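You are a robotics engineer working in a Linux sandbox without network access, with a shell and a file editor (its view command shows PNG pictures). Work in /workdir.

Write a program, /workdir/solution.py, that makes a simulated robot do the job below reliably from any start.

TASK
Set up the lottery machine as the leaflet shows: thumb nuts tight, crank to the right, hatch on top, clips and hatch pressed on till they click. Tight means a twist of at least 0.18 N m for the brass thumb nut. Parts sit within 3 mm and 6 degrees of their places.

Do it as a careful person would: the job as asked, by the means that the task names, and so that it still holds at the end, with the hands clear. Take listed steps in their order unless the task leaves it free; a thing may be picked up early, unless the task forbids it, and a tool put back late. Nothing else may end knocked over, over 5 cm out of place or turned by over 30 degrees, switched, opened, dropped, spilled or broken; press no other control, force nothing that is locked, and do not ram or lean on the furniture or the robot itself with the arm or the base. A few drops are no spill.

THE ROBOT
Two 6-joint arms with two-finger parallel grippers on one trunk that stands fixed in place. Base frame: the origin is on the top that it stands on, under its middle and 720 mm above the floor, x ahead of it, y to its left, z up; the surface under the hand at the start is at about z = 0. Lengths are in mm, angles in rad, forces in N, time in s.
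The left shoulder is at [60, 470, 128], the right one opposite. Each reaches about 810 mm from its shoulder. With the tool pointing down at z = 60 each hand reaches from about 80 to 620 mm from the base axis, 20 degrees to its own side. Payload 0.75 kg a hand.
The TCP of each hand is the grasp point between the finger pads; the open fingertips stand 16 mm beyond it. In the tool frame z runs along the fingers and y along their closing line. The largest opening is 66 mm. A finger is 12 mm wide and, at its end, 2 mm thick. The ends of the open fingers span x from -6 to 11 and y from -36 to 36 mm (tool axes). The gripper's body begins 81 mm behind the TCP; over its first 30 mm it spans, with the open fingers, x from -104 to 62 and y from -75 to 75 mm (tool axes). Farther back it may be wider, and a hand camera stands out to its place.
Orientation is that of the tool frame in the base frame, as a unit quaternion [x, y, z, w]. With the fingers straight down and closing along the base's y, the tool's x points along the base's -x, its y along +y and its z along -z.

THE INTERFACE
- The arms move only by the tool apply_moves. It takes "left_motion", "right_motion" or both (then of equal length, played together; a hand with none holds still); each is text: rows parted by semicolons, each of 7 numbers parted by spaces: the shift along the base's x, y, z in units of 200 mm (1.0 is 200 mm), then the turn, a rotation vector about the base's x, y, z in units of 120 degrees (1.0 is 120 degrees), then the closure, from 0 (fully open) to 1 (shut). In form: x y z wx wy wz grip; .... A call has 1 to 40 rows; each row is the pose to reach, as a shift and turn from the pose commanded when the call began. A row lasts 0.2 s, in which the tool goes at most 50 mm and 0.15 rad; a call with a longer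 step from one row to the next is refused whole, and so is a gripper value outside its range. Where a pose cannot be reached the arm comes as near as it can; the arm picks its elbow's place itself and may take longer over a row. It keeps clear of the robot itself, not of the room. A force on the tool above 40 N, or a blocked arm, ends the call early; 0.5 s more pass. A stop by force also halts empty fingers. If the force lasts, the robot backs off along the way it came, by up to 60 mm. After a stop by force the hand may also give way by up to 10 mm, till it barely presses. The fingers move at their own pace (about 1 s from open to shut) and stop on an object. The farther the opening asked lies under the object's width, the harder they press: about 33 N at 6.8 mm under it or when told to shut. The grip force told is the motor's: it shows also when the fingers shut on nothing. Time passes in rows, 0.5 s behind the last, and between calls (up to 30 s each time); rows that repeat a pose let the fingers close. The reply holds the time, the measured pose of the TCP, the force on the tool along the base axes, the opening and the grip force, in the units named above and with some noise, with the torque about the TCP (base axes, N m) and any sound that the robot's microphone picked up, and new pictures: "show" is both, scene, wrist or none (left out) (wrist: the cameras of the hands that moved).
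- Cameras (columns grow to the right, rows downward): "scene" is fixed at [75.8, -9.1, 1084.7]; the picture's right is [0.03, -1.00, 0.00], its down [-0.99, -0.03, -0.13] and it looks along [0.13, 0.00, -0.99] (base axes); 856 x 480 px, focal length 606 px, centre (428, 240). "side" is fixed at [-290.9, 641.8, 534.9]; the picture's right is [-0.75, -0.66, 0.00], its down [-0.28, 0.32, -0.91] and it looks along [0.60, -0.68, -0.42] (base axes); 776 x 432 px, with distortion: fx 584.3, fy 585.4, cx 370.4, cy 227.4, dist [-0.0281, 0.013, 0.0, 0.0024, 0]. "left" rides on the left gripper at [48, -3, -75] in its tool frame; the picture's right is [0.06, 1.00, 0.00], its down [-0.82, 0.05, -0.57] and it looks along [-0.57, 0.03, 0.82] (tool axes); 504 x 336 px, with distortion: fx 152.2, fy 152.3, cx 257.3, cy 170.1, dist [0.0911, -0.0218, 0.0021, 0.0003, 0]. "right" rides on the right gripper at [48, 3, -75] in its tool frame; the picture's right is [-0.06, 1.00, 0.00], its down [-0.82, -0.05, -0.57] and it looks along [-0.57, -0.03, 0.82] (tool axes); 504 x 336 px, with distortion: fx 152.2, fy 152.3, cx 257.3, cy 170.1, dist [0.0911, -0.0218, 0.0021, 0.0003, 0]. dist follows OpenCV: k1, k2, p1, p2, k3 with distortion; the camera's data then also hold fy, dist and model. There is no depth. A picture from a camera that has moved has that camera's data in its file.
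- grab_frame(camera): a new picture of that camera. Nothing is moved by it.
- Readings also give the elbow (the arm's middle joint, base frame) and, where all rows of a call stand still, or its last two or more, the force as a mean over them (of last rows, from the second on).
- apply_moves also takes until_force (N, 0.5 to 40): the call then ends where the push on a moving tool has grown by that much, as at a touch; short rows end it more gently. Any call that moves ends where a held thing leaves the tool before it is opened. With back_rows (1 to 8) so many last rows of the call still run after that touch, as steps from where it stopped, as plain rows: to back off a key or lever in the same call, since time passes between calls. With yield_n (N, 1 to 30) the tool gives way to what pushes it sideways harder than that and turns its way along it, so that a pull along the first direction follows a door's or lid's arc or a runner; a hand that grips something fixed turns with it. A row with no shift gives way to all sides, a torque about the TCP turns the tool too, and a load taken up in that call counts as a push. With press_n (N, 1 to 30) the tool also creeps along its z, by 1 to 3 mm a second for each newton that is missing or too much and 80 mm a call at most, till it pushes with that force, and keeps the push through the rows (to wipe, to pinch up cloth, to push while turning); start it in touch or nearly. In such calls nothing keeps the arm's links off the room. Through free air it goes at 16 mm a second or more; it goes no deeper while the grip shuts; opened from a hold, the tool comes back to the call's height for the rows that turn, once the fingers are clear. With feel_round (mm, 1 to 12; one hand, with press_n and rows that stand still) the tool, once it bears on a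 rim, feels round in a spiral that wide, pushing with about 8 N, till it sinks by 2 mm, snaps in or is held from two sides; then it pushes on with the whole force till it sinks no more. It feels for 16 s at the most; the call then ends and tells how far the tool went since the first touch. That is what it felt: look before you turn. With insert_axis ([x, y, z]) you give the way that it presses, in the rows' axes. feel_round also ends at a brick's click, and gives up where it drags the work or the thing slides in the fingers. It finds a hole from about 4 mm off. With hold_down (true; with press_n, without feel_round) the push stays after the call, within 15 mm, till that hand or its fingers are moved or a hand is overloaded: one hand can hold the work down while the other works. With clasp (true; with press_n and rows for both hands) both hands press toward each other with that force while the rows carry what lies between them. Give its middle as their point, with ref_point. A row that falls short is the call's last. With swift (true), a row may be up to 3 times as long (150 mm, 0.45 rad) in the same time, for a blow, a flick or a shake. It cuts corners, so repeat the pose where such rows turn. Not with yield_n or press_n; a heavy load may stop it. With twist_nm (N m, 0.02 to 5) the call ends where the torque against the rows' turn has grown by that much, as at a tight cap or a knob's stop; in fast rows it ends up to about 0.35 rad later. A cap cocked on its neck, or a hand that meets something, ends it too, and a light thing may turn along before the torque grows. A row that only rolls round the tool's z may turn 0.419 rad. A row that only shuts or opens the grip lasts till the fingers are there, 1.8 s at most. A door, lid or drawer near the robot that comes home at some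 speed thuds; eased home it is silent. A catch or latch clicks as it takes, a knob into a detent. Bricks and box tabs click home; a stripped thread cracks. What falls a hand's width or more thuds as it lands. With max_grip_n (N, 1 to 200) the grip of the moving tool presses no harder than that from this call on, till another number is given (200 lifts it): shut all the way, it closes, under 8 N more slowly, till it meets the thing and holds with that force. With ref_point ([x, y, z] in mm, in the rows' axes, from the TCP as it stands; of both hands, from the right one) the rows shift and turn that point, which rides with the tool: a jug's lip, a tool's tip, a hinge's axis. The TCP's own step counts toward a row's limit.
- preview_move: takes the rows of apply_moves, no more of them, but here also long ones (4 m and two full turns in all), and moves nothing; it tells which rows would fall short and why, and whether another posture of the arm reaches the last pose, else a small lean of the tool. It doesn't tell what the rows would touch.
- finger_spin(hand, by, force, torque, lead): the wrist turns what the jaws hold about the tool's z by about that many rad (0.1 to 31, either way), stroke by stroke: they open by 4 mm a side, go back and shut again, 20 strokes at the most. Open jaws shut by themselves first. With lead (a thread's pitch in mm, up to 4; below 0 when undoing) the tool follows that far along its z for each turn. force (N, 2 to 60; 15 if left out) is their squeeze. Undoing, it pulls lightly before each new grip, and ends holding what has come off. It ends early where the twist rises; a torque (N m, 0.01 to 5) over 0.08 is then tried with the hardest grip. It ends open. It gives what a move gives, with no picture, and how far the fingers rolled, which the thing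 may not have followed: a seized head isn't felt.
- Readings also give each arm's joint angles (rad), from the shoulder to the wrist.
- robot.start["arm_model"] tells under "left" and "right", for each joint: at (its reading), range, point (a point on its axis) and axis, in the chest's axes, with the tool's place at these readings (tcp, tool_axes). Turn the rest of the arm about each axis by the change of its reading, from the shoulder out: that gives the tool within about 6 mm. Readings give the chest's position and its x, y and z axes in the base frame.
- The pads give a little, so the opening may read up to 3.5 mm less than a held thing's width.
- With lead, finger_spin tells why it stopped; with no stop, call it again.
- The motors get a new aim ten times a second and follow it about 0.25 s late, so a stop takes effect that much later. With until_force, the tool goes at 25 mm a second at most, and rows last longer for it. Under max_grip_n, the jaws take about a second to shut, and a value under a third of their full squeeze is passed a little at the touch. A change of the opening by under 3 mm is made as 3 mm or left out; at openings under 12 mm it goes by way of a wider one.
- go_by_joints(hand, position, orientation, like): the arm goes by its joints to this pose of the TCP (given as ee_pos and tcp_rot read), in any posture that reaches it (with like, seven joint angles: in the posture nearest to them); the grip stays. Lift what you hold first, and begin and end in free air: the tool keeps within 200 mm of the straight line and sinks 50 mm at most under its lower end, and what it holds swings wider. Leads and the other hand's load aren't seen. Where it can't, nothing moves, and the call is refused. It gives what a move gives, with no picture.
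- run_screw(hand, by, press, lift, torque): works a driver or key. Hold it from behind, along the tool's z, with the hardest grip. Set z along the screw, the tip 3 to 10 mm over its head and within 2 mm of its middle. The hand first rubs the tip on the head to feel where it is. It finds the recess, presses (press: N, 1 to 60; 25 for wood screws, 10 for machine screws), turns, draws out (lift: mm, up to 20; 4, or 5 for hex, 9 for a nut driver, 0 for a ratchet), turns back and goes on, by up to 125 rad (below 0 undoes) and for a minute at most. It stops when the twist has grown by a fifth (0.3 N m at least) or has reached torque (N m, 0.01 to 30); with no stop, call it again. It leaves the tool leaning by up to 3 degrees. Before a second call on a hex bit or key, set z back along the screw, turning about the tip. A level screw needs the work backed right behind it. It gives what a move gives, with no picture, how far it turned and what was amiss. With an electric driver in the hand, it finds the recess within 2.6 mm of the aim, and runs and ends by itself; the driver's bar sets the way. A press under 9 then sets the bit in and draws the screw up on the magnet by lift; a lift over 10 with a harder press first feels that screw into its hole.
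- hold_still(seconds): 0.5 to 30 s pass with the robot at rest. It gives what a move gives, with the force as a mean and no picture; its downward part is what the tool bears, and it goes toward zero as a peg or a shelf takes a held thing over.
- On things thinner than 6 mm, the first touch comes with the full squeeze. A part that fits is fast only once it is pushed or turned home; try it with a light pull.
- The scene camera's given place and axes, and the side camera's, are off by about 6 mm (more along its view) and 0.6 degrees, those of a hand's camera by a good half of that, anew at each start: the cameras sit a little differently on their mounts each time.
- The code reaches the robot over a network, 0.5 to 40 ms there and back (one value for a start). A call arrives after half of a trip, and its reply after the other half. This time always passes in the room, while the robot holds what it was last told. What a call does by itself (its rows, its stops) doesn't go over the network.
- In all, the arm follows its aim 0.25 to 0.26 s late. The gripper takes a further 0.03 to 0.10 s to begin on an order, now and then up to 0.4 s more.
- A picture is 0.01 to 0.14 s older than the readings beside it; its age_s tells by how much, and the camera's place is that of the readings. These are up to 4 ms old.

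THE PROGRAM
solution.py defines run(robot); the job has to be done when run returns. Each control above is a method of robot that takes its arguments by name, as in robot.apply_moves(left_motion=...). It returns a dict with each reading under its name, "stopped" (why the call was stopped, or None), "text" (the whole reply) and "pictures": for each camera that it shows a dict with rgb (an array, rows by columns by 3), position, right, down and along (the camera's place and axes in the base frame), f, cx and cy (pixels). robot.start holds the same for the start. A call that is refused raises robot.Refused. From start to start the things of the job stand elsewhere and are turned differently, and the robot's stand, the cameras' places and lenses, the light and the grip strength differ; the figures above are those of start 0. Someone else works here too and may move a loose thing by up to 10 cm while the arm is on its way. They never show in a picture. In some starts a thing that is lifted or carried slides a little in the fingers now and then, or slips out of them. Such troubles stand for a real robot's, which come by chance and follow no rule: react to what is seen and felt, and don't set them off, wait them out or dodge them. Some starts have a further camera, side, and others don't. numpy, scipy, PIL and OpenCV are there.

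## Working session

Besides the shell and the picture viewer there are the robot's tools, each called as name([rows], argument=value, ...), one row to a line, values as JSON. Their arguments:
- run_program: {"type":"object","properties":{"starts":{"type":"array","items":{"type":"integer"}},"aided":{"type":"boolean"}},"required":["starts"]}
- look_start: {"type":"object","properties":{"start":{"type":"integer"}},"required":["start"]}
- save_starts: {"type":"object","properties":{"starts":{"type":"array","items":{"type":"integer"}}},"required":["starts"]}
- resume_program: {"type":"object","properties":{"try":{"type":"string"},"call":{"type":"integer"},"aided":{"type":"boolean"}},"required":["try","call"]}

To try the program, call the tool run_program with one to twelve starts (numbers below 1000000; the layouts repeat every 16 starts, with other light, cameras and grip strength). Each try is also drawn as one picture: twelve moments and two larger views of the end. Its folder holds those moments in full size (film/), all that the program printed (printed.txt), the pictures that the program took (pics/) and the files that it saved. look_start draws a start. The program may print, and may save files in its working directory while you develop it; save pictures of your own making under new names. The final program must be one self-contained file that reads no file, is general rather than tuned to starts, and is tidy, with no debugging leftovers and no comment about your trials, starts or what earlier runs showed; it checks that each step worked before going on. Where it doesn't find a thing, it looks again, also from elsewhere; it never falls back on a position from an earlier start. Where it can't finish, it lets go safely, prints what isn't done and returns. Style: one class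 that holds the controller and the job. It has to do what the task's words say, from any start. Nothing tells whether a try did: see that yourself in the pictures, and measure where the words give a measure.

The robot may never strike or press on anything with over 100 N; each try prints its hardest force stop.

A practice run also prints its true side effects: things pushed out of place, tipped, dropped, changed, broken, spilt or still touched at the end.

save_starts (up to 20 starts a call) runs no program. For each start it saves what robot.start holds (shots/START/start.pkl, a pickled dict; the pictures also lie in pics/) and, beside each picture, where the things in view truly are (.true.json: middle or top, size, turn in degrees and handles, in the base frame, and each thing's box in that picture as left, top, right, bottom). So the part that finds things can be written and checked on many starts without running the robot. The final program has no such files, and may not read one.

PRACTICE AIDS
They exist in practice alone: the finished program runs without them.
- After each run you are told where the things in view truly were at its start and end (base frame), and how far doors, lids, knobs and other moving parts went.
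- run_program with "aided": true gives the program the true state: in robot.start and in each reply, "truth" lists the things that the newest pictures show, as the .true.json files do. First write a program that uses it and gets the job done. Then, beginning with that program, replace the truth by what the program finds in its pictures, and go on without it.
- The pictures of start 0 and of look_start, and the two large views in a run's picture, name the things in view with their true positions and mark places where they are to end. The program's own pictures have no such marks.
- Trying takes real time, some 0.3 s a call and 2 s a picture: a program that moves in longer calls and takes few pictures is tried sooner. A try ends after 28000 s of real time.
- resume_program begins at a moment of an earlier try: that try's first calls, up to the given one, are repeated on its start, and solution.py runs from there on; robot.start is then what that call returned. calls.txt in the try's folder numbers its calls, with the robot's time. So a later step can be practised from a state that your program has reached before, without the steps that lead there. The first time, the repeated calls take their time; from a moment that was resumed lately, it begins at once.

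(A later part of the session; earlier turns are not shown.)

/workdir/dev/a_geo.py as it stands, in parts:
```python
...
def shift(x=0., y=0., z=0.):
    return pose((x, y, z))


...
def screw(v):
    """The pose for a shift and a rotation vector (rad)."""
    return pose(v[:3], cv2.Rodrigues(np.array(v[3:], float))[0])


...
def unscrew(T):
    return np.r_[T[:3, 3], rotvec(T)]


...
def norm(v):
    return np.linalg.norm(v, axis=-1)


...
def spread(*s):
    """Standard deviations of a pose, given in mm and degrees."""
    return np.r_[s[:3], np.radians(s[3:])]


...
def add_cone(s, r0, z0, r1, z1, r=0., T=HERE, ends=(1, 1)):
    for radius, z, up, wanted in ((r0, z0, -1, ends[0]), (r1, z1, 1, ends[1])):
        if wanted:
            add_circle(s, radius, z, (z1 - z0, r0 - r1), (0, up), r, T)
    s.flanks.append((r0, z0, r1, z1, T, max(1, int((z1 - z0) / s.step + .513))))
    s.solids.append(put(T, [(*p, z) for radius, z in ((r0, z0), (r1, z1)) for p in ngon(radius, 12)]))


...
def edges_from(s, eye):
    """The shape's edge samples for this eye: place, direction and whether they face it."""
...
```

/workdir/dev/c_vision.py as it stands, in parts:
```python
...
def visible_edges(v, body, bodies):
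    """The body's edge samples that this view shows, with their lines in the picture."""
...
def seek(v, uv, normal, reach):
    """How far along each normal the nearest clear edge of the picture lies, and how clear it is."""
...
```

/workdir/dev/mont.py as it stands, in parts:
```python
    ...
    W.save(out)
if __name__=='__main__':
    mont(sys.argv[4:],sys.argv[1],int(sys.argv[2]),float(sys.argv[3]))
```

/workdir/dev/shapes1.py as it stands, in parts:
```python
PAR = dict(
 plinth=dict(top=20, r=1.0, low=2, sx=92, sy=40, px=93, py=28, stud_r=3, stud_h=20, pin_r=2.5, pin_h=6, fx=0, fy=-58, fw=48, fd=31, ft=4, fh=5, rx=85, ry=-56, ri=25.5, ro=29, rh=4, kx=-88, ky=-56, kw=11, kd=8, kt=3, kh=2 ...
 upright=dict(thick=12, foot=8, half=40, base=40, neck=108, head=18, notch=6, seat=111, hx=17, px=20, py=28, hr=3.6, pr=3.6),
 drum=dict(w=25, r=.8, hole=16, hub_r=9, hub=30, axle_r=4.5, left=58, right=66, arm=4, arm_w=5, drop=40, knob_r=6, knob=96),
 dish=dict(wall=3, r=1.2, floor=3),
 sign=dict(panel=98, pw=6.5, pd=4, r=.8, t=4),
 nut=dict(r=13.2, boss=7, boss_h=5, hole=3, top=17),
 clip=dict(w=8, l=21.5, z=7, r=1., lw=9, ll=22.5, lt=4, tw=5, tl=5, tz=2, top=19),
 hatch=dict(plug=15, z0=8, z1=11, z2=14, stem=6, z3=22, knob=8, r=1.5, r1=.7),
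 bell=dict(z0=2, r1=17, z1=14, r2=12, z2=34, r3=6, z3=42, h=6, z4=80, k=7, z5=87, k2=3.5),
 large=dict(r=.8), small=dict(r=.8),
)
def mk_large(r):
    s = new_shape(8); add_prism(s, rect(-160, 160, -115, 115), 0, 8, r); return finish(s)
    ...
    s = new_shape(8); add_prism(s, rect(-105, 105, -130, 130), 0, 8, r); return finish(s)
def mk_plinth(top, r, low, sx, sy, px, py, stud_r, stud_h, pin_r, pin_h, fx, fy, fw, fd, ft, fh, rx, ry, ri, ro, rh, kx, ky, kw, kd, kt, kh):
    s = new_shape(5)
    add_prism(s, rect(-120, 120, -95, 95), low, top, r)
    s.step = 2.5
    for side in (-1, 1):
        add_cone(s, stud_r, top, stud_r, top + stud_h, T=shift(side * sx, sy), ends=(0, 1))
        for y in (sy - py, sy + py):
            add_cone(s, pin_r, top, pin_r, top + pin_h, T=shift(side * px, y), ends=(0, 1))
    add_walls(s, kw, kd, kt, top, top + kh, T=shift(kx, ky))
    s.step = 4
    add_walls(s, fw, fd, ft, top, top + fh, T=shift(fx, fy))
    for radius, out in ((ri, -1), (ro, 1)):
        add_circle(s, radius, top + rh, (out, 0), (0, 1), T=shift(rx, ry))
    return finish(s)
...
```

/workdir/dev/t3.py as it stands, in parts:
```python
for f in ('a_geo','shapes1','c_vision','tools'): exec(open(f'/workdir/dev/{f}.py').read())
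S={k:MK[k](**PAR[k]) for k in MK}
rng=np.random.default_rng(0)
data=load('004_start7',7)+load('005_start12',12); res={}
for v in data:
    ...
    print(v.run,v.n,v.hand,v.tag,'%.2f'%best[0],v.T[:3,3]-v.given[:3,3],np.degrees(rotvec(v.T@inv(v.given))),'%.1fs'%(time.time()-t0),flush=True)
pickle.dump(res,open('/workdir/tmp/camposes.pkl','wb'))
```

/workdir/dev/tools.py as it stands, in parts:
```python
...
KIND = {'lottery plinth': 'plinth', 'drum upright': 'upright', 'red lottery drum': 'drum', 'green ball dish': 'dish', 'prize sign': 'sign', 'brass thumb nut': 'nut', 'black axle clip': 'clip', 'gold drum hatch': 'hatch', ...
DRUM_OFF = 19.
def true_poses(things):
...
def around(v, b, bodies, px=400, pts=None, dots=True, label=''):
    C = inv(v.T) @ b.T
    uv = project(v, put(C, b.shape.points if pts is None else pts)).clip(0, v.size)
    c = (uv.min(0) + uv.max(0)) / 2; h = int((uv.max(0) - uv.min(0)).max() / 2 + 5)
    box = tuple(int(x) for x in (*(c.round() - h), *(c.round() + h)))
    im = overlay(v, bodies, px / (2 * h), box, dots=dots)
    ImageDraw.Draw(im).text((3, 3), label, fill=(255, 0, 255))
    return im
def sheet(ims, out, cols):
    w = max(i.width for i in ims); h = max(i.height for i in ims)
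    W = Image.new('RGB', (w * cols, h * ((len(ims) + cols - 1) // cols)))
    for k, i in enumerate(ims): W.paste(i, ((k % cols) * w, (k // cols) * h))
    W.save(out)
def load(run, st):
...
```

```bash
cd /workdir/dev; cat > bundle.py <<'EOF'
for f in ('a_geo','shapes1','c_vision','tools'): exec(open(f'/workdir/dev/{f}.py').read())
import os
def bundle(data, PAR, objs, reaches, fixed=(), kinds=None, verbose=True):
    """data: views with .bodies (shared namespaces with kind,T,T0,sig)"""
    names=[(k,p) for k in PAR for p in PAR[k] if (k,p) not in fixed and (kinds is None or k in kinds)]
    pidx={n:i for i,n in enumerate(names)}
    P0={n:PAR[n[0]][n[1]] for n in names}
    o0=len(names); c0=o0+6*len(objs); N=c0+6*len(data)+2
    for i,o in enumerate(objs): o.i=o0+6*i
    pix=np.zeros(2)
    for reach in reaches:
        S={k:MK[k](**PAR[k]) for k in MK}
        dS={}
        for k,p in names:
            for d in (1e-3,-1e-3):
                s=MK[k](**{**PAR[k],p:PAR[k][p]+d})
                if len(s.edges)==len(S[k].edges) and [f[-1] for f in s.flanks]==[f[-1] for f in S[k].flanks]: dS[k,p]=(s,d); break
        for o in objs: o.shape=S[o.kind]
        blocks=[]
        for j,v in enumerate(data):
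            for b in v.bodies:
                e=visible_edges(v,b,v.bodies)
                if len(e.P)<3: continue
                r,clear=seek(v,e.uv,e.normal,reach)
                g=e.slope@e.C[:3,:3]; eye=inv(e.C)[:3,3]
                cols=list(range(c0+6*j,c0+6*j+6))+list(range(b.i,b.i+6))+[N-2,N-1]
                J=[-np.c_[e.slope,np.cross(e.seen,e.slope)],np.c_[g,np.cross(e.P,g)],e.normal]
                for (k,p),(s,d) in dS.items():
                    if k==b.kind:
                        dP=(edges_from(s,eye)[0][e.index]-e.P)/d
                        dP[norm(dP)>20]=0
                        J.append((g*dP).sum(1)[:,None]); cols.append(pidx[k,p])
                near=np.minimum(1,(norm(e.slope)/1.)**1)
                blocks.append((np.array(cols),np.hstack(J),r,clear*e.weight*near,b.kind))
        L=np.zeros(N); off=np.zeros(N)
        for n,i in pidx.items(): L[i]=1/(3. if n[1] not in('r','r1') or n[0]=='nut' else .5)**2; off[i]=PAR[n[0]][n[1]]-P0[n]
        for o in objs: L[o.i:o.i+6]=o.sig**-2.; off[o.i:o.i+6]=unscrew(inv(o.T0)@o.T)
        for j,v in enumerate(data): L[c0+6*j:c0+6*j+6]=spread(10,10,10,4,4,4)**-2.; off[c0+6*j:c0+6*j+6]=unscrew(inv(v.given)@v.T)
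        L[-2:]=1
        x=np.zeros(N)
        for scale in np.array([.9,.6,.45,.4])*reach:
            H=np.diag(L); gr=-L*off; st={}
            for cols,J,r,w,k in blocks:
                e=r-J@x[cols]; W=w/(1+(e/scale)**2)**2
                H[np.ix_(cols,cols)]+=J.T@(J*W[:,None]); gr[cols]+=J.T@(W*r)
                a=st.setdefault(k,np.zeros(2)); a+=[(w*np.exp(-.5*(e/.6)**2)).sum(),w.sum()]
            x=np.linalg.solve(H,gr)
        sd=np.sqrt(np.diag(np.linalg.inv(H)))
        for n,i in pidx.items(): PAR[n[0]][n[1]]=max(PAR[n[0]][n[1]]+x[i],0) if n[1] in('r','r1') else PAR[n[0]][n[1]]+x[i]
        for o in objs: o.T=o.T@screw(x[o.i:o.i+6])
        for j,v in enumerate(data): v.T=v.T@screw(x[c0+6*j:c0+6*j+6]); v.c=v.c+x[-2:]
        pix+=x[-2:]
        if verbose: print(reach,'pix',pix,' '.join('%s %.2f'%(k,a[0]/a[1]) for k,a in st.items()),flush=True)
    for k in PAR:
        if any(n[0]==k for n in names): print(k,', '.join('%s=%.2f'%(p,PAR[k][p])+('(%.1f)'%sd[pidx[k,p]] if (k,p) in pidx and sd[pidx[k,p]]>.25 else '') for p in PAR[k]))
    S={k:MK[k](**PAR[k]) for k in MK}
    for o in objs: o.shape=S[o.kind]
def setup(runs,poses):
    data=[]; objs=[]
    for run,st in runs:
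        vs=load(run,st); mine=[]
        for k,T,t in vs[0].tp:
            if t['tilt']: continue
            sig=spread(.3,.3,.02,.01,.01,.3)
            if k=='drum': sig=spread(2,.3,.02,.01,.01,.3)
            if k=='sign': sig=spread(.4,.4,.3,.5,.5,.5)
            mine.append(SimpleNamespace(kind=k,T=poses.get((run,len(mine),'o'),T).copy(),T0=T.copy(),sig=sig,key=(run,len(mine),'o')))
        for v in vs:
            v.T=poses[v.run,v.n].copy(); v.bodies=[o for o in mine if norm(o.T[:3,3]-v.T[:3,3])<450]
        data+=vs; objs+=mine
    return data,objs
RUNS=[('004_start7',7),('005_start12',12)]
if __name__=='__main__':
    poses=pickle.load(open('/workdir/tmp/camposes.pkl','rb'))
    data,objs=setup(RUNS,poses)
    bundle(data,PAR,objs,(4,4,3,3,2,2,1.5,1.5))
    for o in objs: print(o.kind,unscrew(inv(o.T0)@o.T)*[1,1,1,57,57,57]); poses[o.key]=o.T
    for v in data: poses[v.run,v.n]=v.T
    pickle.dump(poses,open('/workdir/tmp/camposes.pkl','wb')); pickle.dump(PAR,open('/workdir/tmp/par.pkl','wb'))
EOF
cat > show.py <<'EOF'
__name__='x'; exec(open('/workdir/dev/bundle.py').read())
P1=pickle.load(open('/workdir/tmp/par.pkl','rb'))
for k in PAR: PAR[k].update({p:x for p,x in P1.get(k,{}).items() if p in PAR[k]})
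poses=pickle.load(open('/workdir/tmp/camposes.pkl','rb'))
data,objs=setup(RUNS,poses)
for o in objs: o.shape=MK[o.kind](**PAR[o.kind])
kind,n=sys.argv[1],int(sys.argv[2]); px=int(sys.argv[3]); cols=int(sys.argv[4])
box=np.array(eval(sys.argv[5]),float) if len(sys.argv)>5 else None
c=[]
for v in data:
    for b in v.bodies:
        if b.kind==kind:
            e=visible_edges(v,b,v.bodies); m=np.ones(len(e.P),bool) if box is None else ((e.P>=box[0])&(e.P<=box[1])).all(1)
            if m.any(): c.append((norm(e.slope[m]).sum(),v,b))
c.sort(key=lambda a:-a[0]); ims=[]
pts=None if box is None else np.array([[box[i,0],box[j,1],box[k,2]] for i in(0,1) for j in(0,1) for k in(0,1)])
for _,v,b in c[:n]:
    ims+=[around(v,b,v.bodies,px,pts,False,'%s %d'%(v.run[:3],v.n)),around(v,b,v.bodies,px,pts)]
sheet(ims,'/workdir/tmp/m.png',cols)
EOF
time python3 bundle.py; python3 show.py upright 6 450 4
```

```text
4 pix [ 0.14 -0.  ] upright 0.76 drum 0.66 hatch 0.62 large 0.60 plinth 0.56 nut 0.81 clip 0.67 bell 0.90 sign 0.76 small 0.72 dish 0.56
4 pix [0.12 0.04] upright 0.80 drum 0.71 hatch 0.65 plinth 0.55 nut 0.83 clip 0.71 large 0.59 bell 0.90 sign 0.77 small 0.69 dish 0.60
3 pix [0.12 0.07] upright 0.81 drum 0.73 hatch 0.68 large 0.63 plinth 0.59 nut 0.83 clip 0.72 bell 0.90 sign 0.77 small 0.75 dish 0.63
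3 pix [0.1  0.02] upright 0.81 drum 0.74 hatch 0.69 large 0.64 plinth 0.61 nut 0.84 clip 0.72 bell 0.90 sign 0.78 small 0.75 dish 0.62
2 pix [0.09 0.06] upright 0.82 drum 0.76 hatch 0.70 large 0.66 plinth 0.64 nut 0.84 clip 0.74 bell 0.90 sign 0.79 small 0.80 dish 0.64
2 pix [0.11 0.03] upright 0.82 drum 0.76 hatch 0.71 large 0.65 plinth 0.65 nut 0.84 clip 0.75 bell 0.90 sign 0.79 small 0.79 dish 0.64
1.5 pix [0.1  0.07] upright 0.83 drum 0.77 hatch 0.72 large 0.67 plinth 0.67 nut 0.85 clip 0.76 bell 0.90 sign 0.80 small 0.81 dish 0.66
1.5 pix [0.11 0.06] upright 0.83 drum 0.77 hatch 0.72 large 0.64 plinth 0.68 nut 0.85 clip 0.77 bell 0.91 sign 0.80 small 0.80 dish 0.66
plinth top=21.72, r=1.90, low=1.43, sx=88.45, sy=39.48, px=87.11, py=28.28, stud_r=0.71, stud_h=20.14, pin_r=0.04, pin_h=5.99, fx=-0.09, fy=-58.18, fw=47.00, fd=30.41, ft=2.97, fh=5.79, rx=86.01, ry=-54.18, ri=24.58, ro=27.97, rh=7.06, kx=-89.85, ky=-54.03, kw=11.42, kd=8.39, kt=2.72, kh=24.09
upright thick=13.41, foot=7.48, half=40.08, base=38.21, neck=100.35(0.4), head=17.79, notch=5.86, seat=107.15, hx=17.95, px=17.95, py=28.05, hr=3.19, pr=3.19
drum w=25.88, r=0.62, hole=16.14, hub_r=10.93, hub=31.33, axle_r=4.85, left=57.52(0.6), right=63.86, arm=0.12, arm_w=6.08, drop=41.33, knob_r=6.90, knob=93.28
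dish wall=3.45, r=3.70, floor=4.43
sign panel=100.27, pw=6.72, pd=3.76, r=0.38, t=4.02
nut r=13.20, boss=7.01, boss_h=6.12, hole=2.91, top=16.99
clip w=8.73, l=22.39, z=6.31, r=1.89(0.3), lw=8.82, ll=22.37, lt=3.57, tw=6.80, tl=4.72, tz=0.73, top=18.85
hatch plug=13.89, z0=7.49, z1=10.96, z2=12.08, stem=6.83, z3=20.38(0.3), knob=8.73, r=1.95(0.3), r1=0.77
bell z0=1.42(1.2), r1=17.18(0.4), z1=14.59(1.5), r2=12.76(0.7), z2=33.59(1.5), r3=6.82(0.3), z3=40.26(1.5), h=7.18, z4=79.29(2.1), k=8.74(0.5), z5=87.18(1.2), k2=4.76(0.5)
large r=1.07
small r=1.16
plinth [ 0.15  0.45 -0.    0.    0.    0.05]
upright [-0.  -0.1  0.  -0.  -0.   0.1]
upright [ 0.27  0.42  0.   -0.   -0.    0.08]
drum [-2.14  0.21  0.   -0.   -0.   -0.02]
dish [-0.13  0.04 -0.01 -0.   -0.   -0.1 ]
sign [ 0.76  0.19  0.33 -0.11  0.05 -0.11]
bell [ 0.03 -0.24  0.    0.   -0.    0.  ]
nut [ 0.06 -0.22 -0.    0.   -0.   -0.  ]
clip [-0.08 -0.24  0.    0.    0.    0.05]
nut [ 0.05 -0.34  0.01  0.    0.    0.  ]
clip [-0.02 -0.46  0.    0.    0.    0.15]
hatch [-0.2  -0.26 -0.   -0.   -0.    0.  ]
large [-0.85  0.38 -0.01  0.    0.   -0.17]
small [-0.06  0.03 -0.    0.    0.   -0.05]
plinth [ 0.1  -0.03  0.   -0.    0.    0.  ]
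upright [ 0.2  -0.29  0.    0.   -0.    0.07]
upright [ 0.15  0.    0.    0.    0.   -0.08]
drum [-3.04  0.04 -0.    0.    0.    0.16]
dish [ 0.12 -0.23  0.    0.   -0.   -0.03]
sign [-0.01  0.01  0.   -0.   -0.    0.03]
nut [ 0.17 -0.15 -0.    0.    0.    0.  ]
clip [-0.   -0.2   0.   -0.    0.    0.02]
nut [ 0.09 -0.06 -0.   -0.    0.   -0.  ]
clip [ 0.02  0.01  0.   -0.   -0.   -0.01]
hatch [ 0.13 -0.26  0.    0.    0.    0.  ]
large [-0.12  0.18 -0.   -0.    0.    0.12]
small [ 0.1   0.08  0.   -0.    0.    0.02]
real	0m40.938s
user	0m42.931s
sys	0m0.340s
```

View /workdir/tmp/m.png

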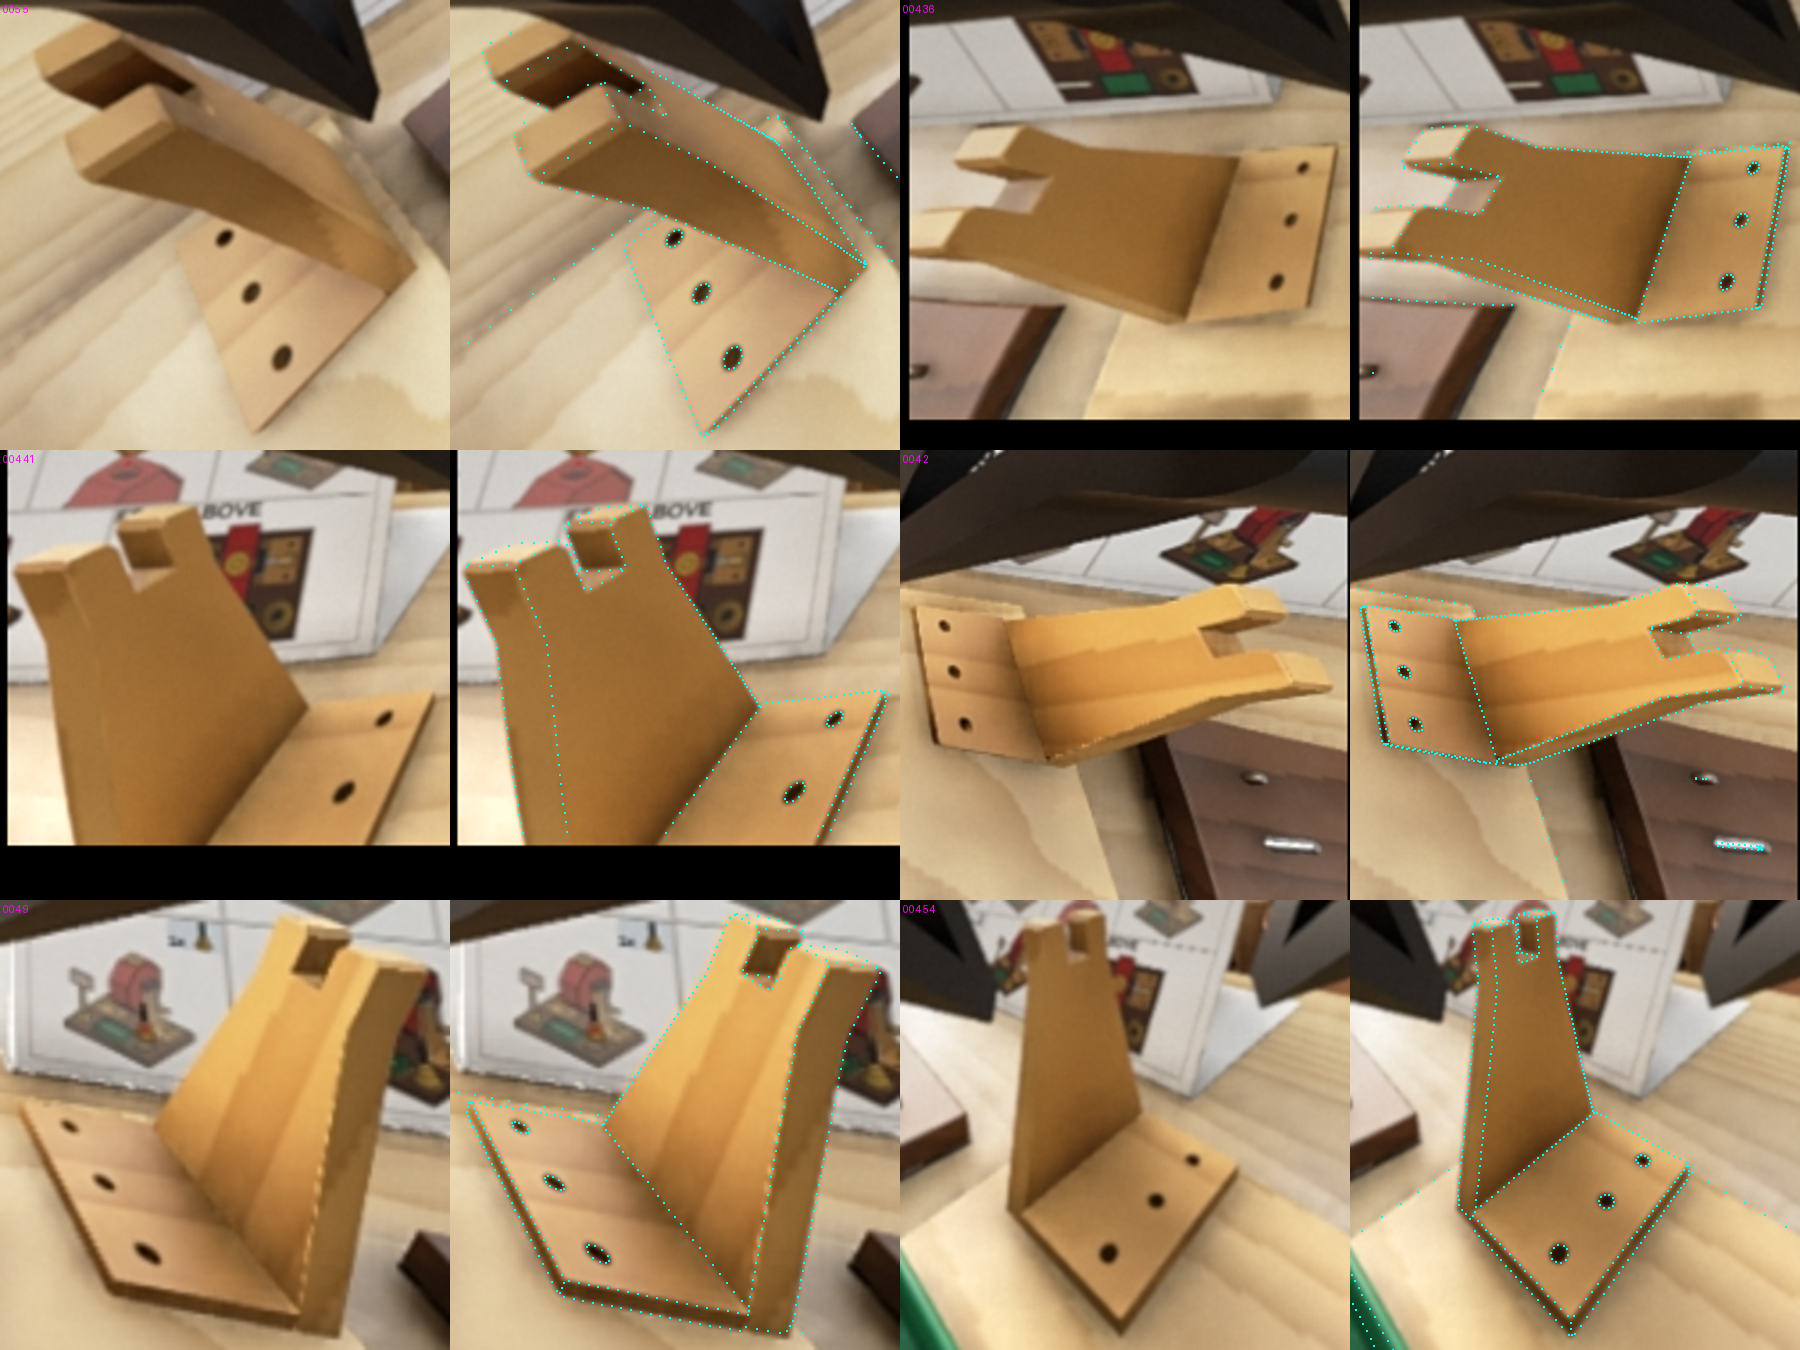

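```bash
cd /workdir/dev; python3 - <<'EOF'
import pickle
P=pickle.load(open('/workdir/tmp/par.pkl','rb'))
P['plinth'].update(top=22,sx=88,px=88,sy=40,py=28,stud_r=2.7,pin_r=2.7,stud_h=18,pin_h=6)
pickle.dump(P,open('/workdir/tmp/par.pkl','wb'))
EOF
python3 show.py plinth 6 450 4 "[[-96,5,23],[-80,75,44]]"; cp ../tmp/m.png ../tmp/m2.png; python3 show.py plinth 6 450 4 "[[-104,-66,22],[-76,-42,47]]"; cp ../tmp/m.png ../tmp/m3.png;  python3 show.py drum 6 450 4
```

```text
(no output)
```

View /workdir/tmp/m2.png

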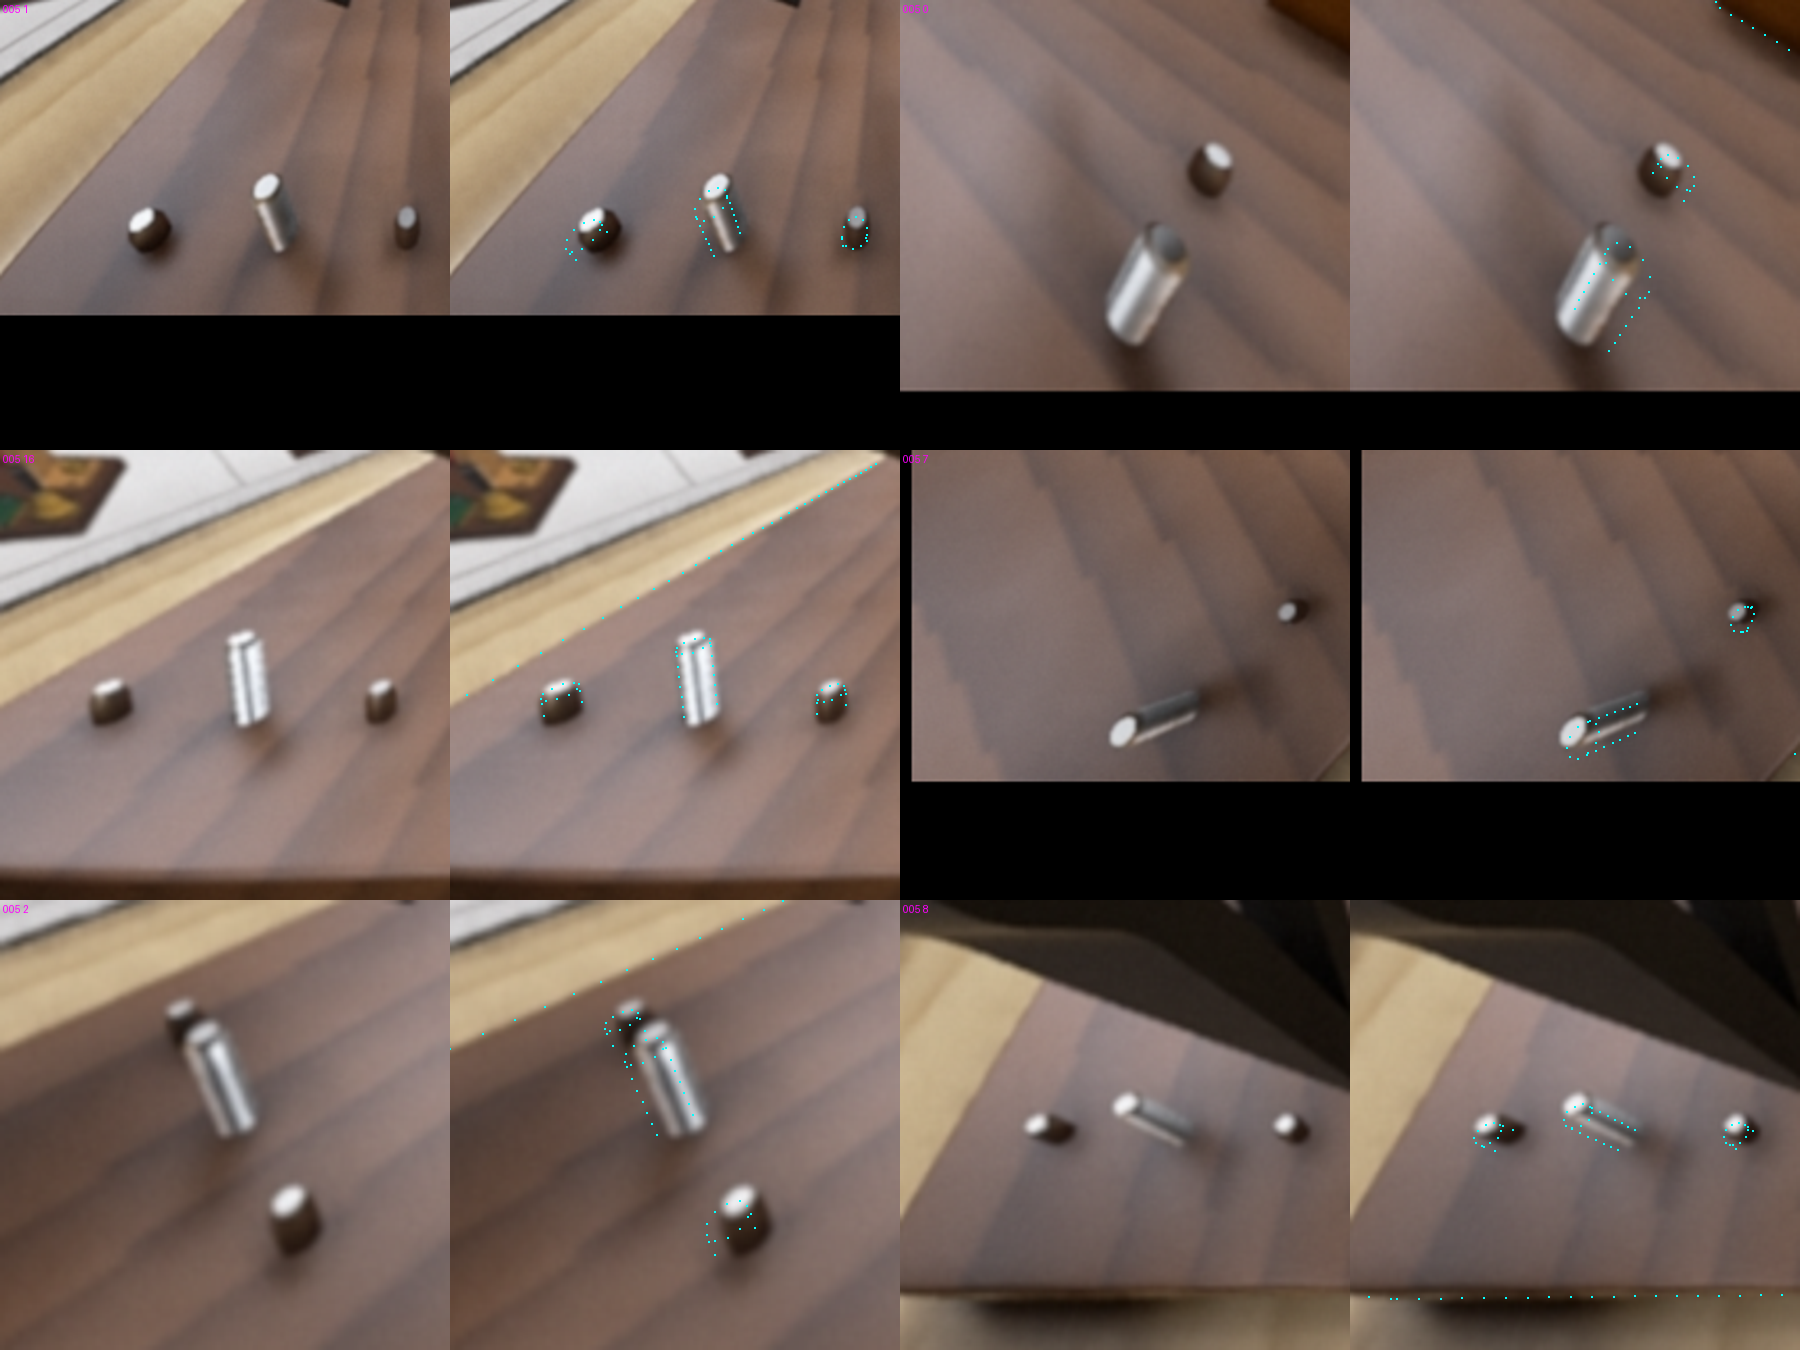

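View /workdir/tmp/m3.png

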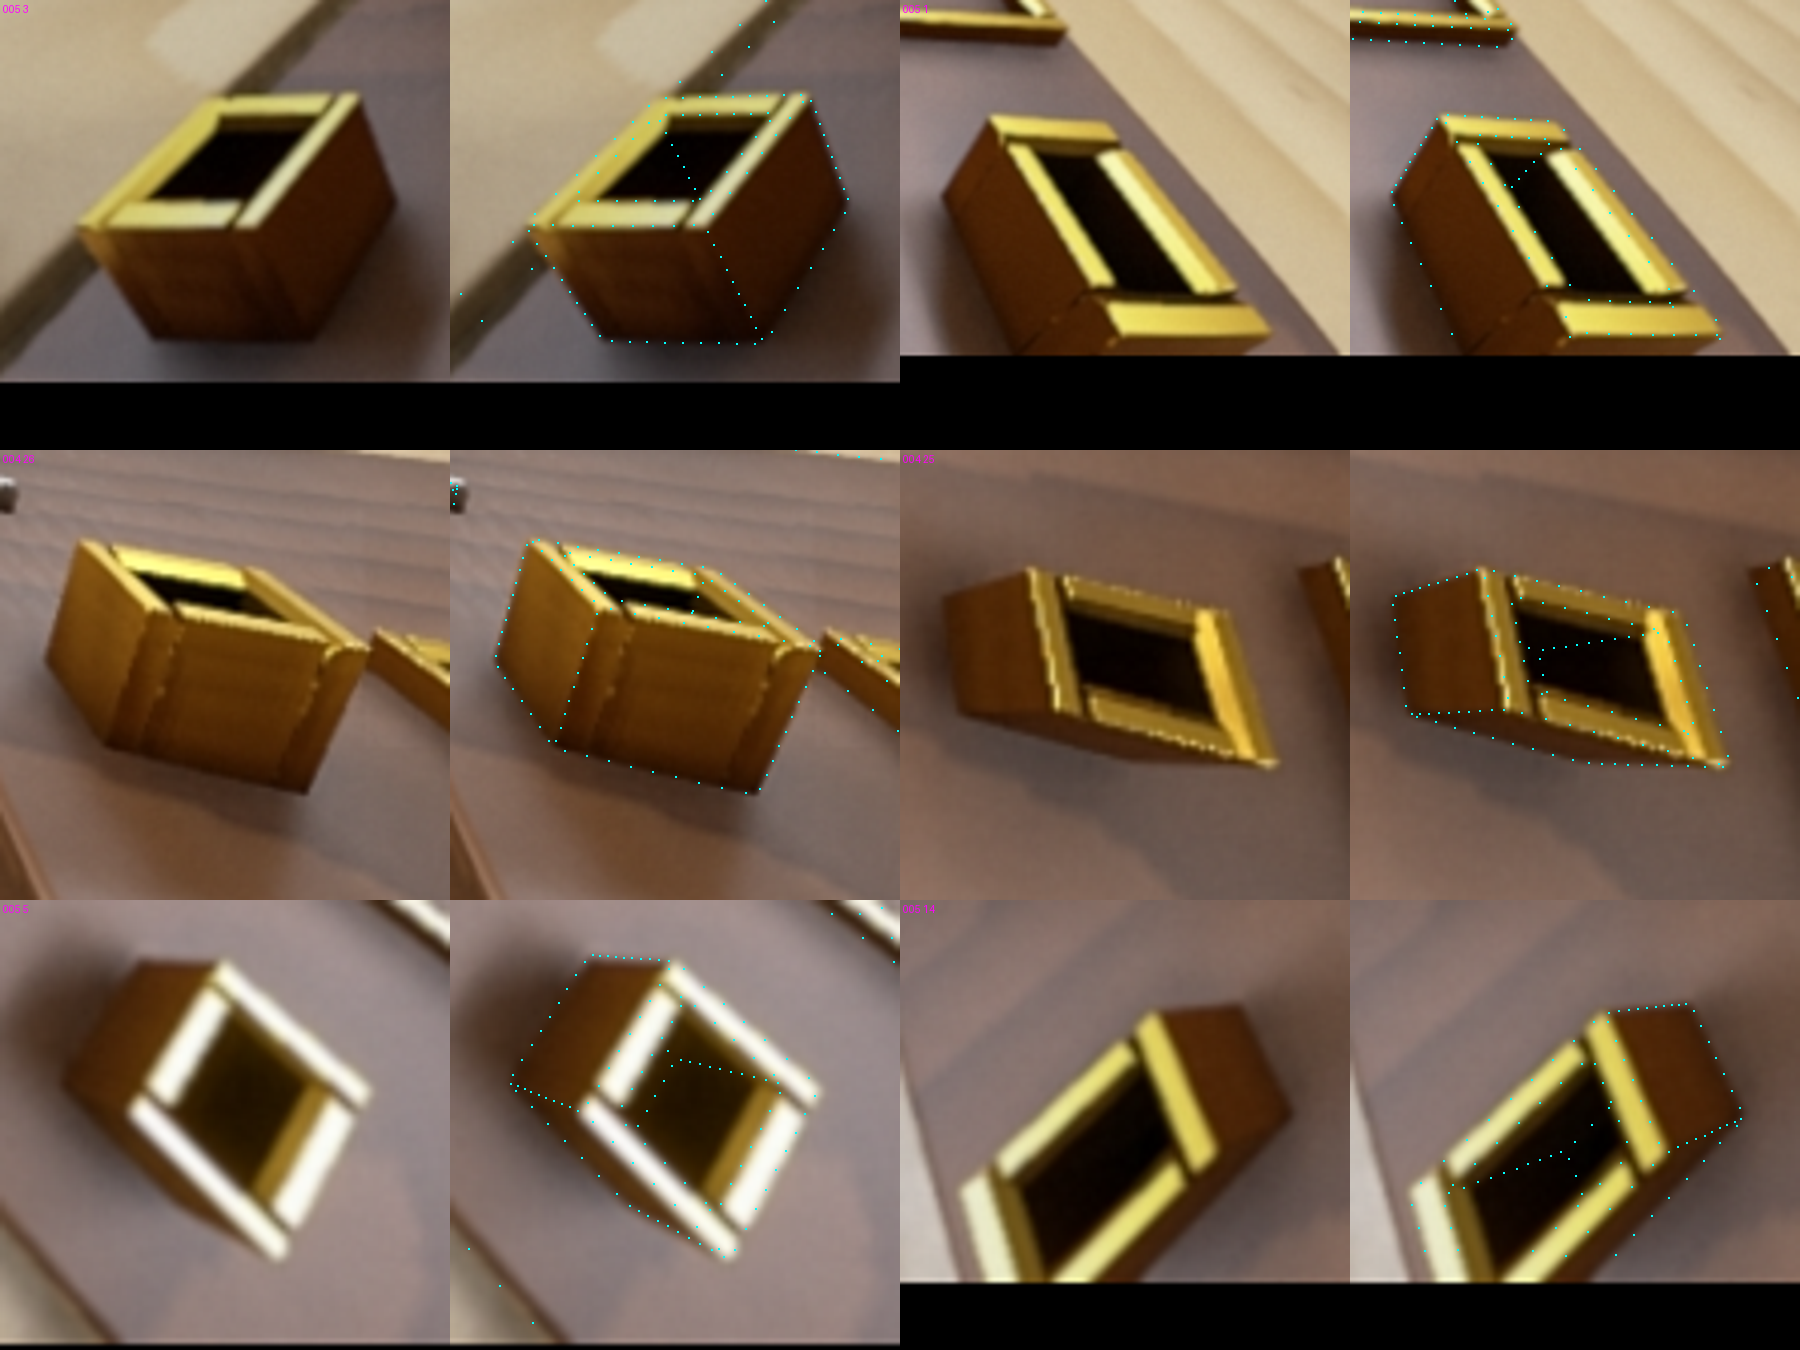

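View /workdir/tmp/m.png

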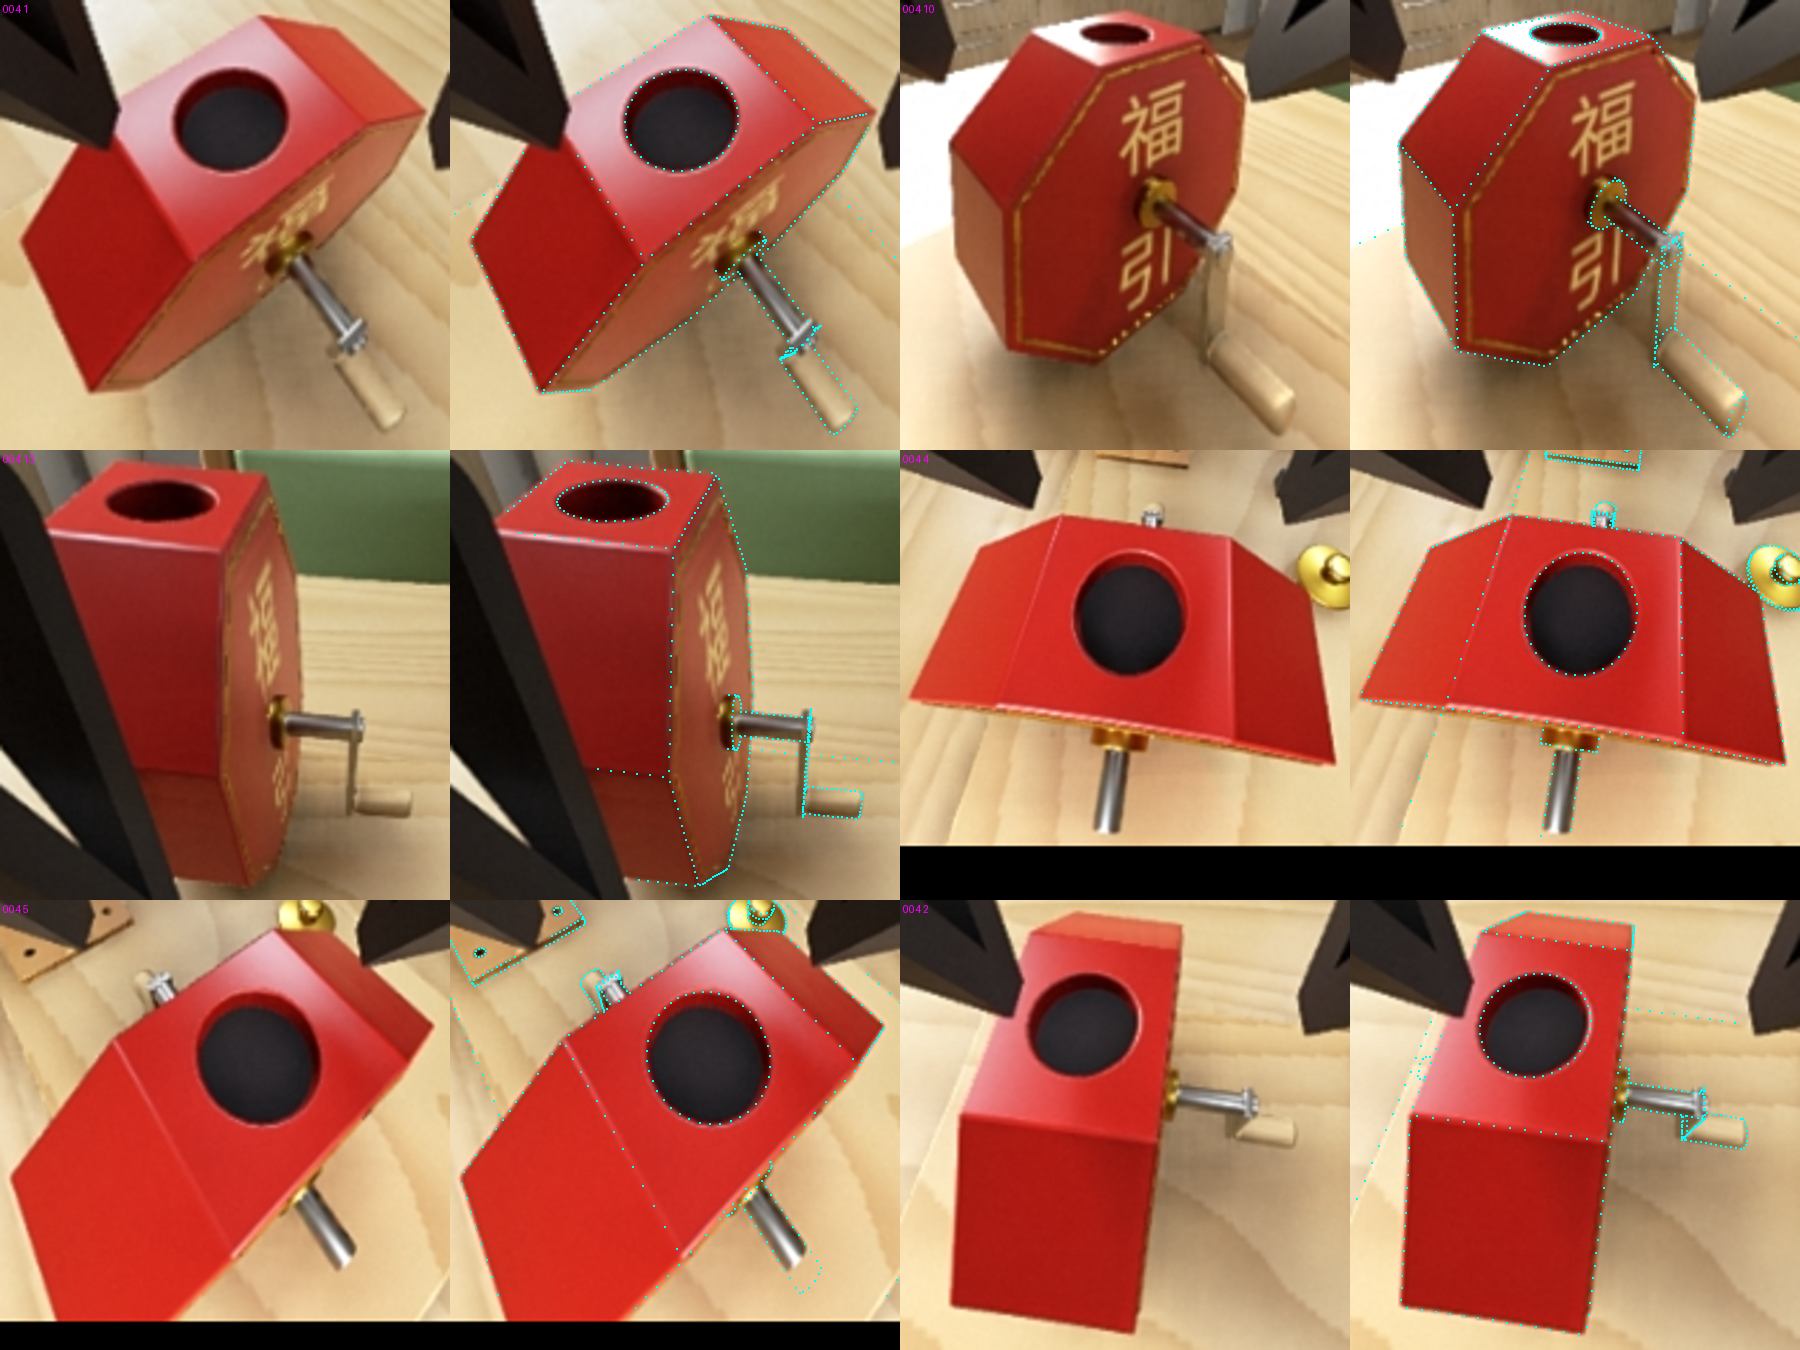

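```bash
cd /workdir/dev; python3 - <<'EOF'
import re
s=open('shapes1.py').read()
s=s.replace("add_cone(s, pin_r, top, pin_r, top + pin_h, T=shift(side * px, y), ends=(0, 1))","add_cone(s, pin_r, top, pin_t, top + pin_h, T=shift(side * px, y), ends=(0, 1))").replace("pin_r, pin_h, fx","pin_r, pin_t, pin_h, fx")
a=s.index('PAR'); b=s.index('def mk_large')
s='''PAR = dict(
 plinth=dict(top=22, r=1.5, low=2, sx=86, sy=38.5, px=86, py=28, stud_r=3, stud_h=19, pin_r=3, pin_t=2, pin_h=7, fx=0, fy=-58, fw=47, fd=30, ft=3, fh=6, rx=86, ry=-54, ri=24.8, ro=28, rh=7, kx=-90, ky=-54, kw=11.4, kd=8.4, kt=2.7, kh=24),
 upright=dict(thick=14, foot=8, half=40, base=38, neck=100, head=18, notch=6, seat=107, hx=18, px=18, py=28, hr=3.3, pr=3.3),
 drum=dict(w=26, r=.6, hole=16, hub_r=11, hub=31, axle_r=5, left=52, right=64, arm=3, arm_w=6, drop=41, knob_r=7, knob=94),
 dish=dict(wall=3.5, r=3.5, floor=4),
 sign=dict(panel=100, pw=7, pd=4, r=.4, t=4),
 nut=dict(r=13.2, boss=7, boss_h=6, hole=3, top=17),
 clip=dict(w=8.8, l=22.4, z=6.3, r=1.9, lw=8.8, ll=22.4, lt=3.6, tw=6.8, tl=4.7, tz=.7, top=19),
 hatch=dict(plug=14, z0=7.5, z1=11, z2=12, stem=6.8, z3=20.4, knob=8.7, r=2, r1=.8),
 bell=dict(z0=1.5, r1=17.2, z1=14.6, r2=12.8, z2=33.6, r3=6.8, z3=40, h=7.2, z4=79, k=8.7, z5=87, k2=4.8),
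 large=dict(r=1), small=dict(r=1),
)
'''+s[b:]
open('shapes1.py','w').write(s)
EOF
sed -i 's/DRUM_OFF = 19./DRUM_OFF = 21./' tools.py; sed -i 's/(4,4,3,3,2,2,1.5,1.5)/(2,2,1.5,1.5,1.5,1.5)/' bundle.py; python3 bundle.py | head -18
python3 show.py clip 4 330 8; cp ../tmp/m.png ../tmp/m1.png; python3 show.py hatch 4 330 8; cp ../tmp/m.png ../tmp/m2.png;  python3 show.py nut 4 330 8; cp ../tmp/m.png ../tmp/m3.png; python3 show.py bell 4 330 8; cp ../tmp/m.png ../tmp/m4.png; python3 - <<'EOF'
from PIL import Image
ims=[Image.open(f'/workdir/tmp/m{i}.png') for i in (1,2,3,4)]
W=Image.new('RGB',(330*6,330*4))
for k,i in enumerate(ims): W.paste(i.crop((0,0,1980,330)),(0,330*k))
W.save('/workdir/tmp/m.png')
EOF
```

```text
2 pix [0.15 0.04] upright 0.82 drum 0.77 hatch 0.71 large 0.69 plinth 0.68 nut 0.84 clip 0.75 bell 0.91 sign 0.79 small 0.78 dish 0.65
2 pix [ 0.13 -0.02] upright 0.82 drum 0.77 hatch 0.71 large 0.64 plinth 0.69 nut 0.85 clip 0.75 bell 0.90 sign 0.79 small 0.77 dish 0.65
1.5 pix [0.15 0.05] upright 0.83 drum 0.78 hatch 0.73 large 0.69 plinth 0.70 nut 0.85 clip 0.76 bell 0.90 sign 0.80 small 0.79 dish 0.66
1.5 pix [0.13 0.01] upright 0.83 drum 0.78 hatch 0.72 large 0.65 plinth 0.72 nut 0.85 clip 0.77 bell 0.90 sign 0.80 small 0.78 dish 0.66
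1.5 pix [0.13 0.02] upright 0.83 drum 0.78 hatch 0.73 large 0.70 plinth 0.73 nut 0.85 clip 0.77 bell 0.90 sign 0.80 small 0.79 dish 0.67
1.5 pix [0.11 0.  ] upright 0.83 drum 0.78 hatch 0.72 large 0.64 plinth 0.73 nut 0.85 clip 0.77 bell 0.90 sign 0.80 small 0.79 dish 0.66
plinth top=22.21, r=2.44, low=1.24(0.3), sx=85.39, sy=40.07, px=85.94, py=28.05, stud_r=2.47, stud_h=19.49, pin_r=3.21, pin_t=1.86, pin_h=7.08, fx=-0.03, fy=-57.85, fw=47.71, fd=30.69, ft=4.11, fh=6.42, rx=86.05, ry=-53.98, ri=24.66, ro=28.07, rh=6.60, kx=-89.94, ky=-53.95, kw=11.44, kd=8.43, kt=2.77, kh=23.65
upright thick=13.44, foot=7.51, half=40.02, base=38.18, neck=100.11(0.4), head=17.83, notch=5.86, seat=107.15, hx=17.94, px=17.92, py=28.05, hr=3.18, pr=3.19
drum w=25.87, r=0.63, hole=16.13, hub_r=10.93, hub=31.31, axle_r=4.85, left=51.70, right=63.88, arm=3.21, arm_w=5.90, drop=41.44, knob_r=6.86, knob=93.32
dish wall=3.46, r=4.76(0.3), floor=4.43
sign panel=100.45, pw=6.72, pd=3.77, r=0.16, t=3.98
nut r=13.21, boss=7.05, boss_h=6.13, hole=2.92, top=16.98
clip w=8.86, l=22.49, z=6.16, r=2.37(0.3), lw=8.85, ll=22.39, lt=3.58, tw=6.83, tl=4.72, tz=0.67, top=18.92
hatch plug=14.02, z0=7.27, z1=10.88, z2=11.91, stem=6.81, z3=19.92(0.4), knob=8.75, r=2.25(0.3), r1=0.86
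bell z0=1.33(1.2), r1=17.28(0.4), z1=14.31(1.5), r2=12.65(0.6), z2=34.05(1.4), r3=6.85(0.3), z3=39.05(1.3), h=7.15, z4=78.75(2.1), k=8.77(0.5), z5=87.26(1.3), k2=4.86(0.5)
large r=0.98
small r=1.16
plinth [ 0.2   0.36 -0.   -0.   -0.    0.05]
```

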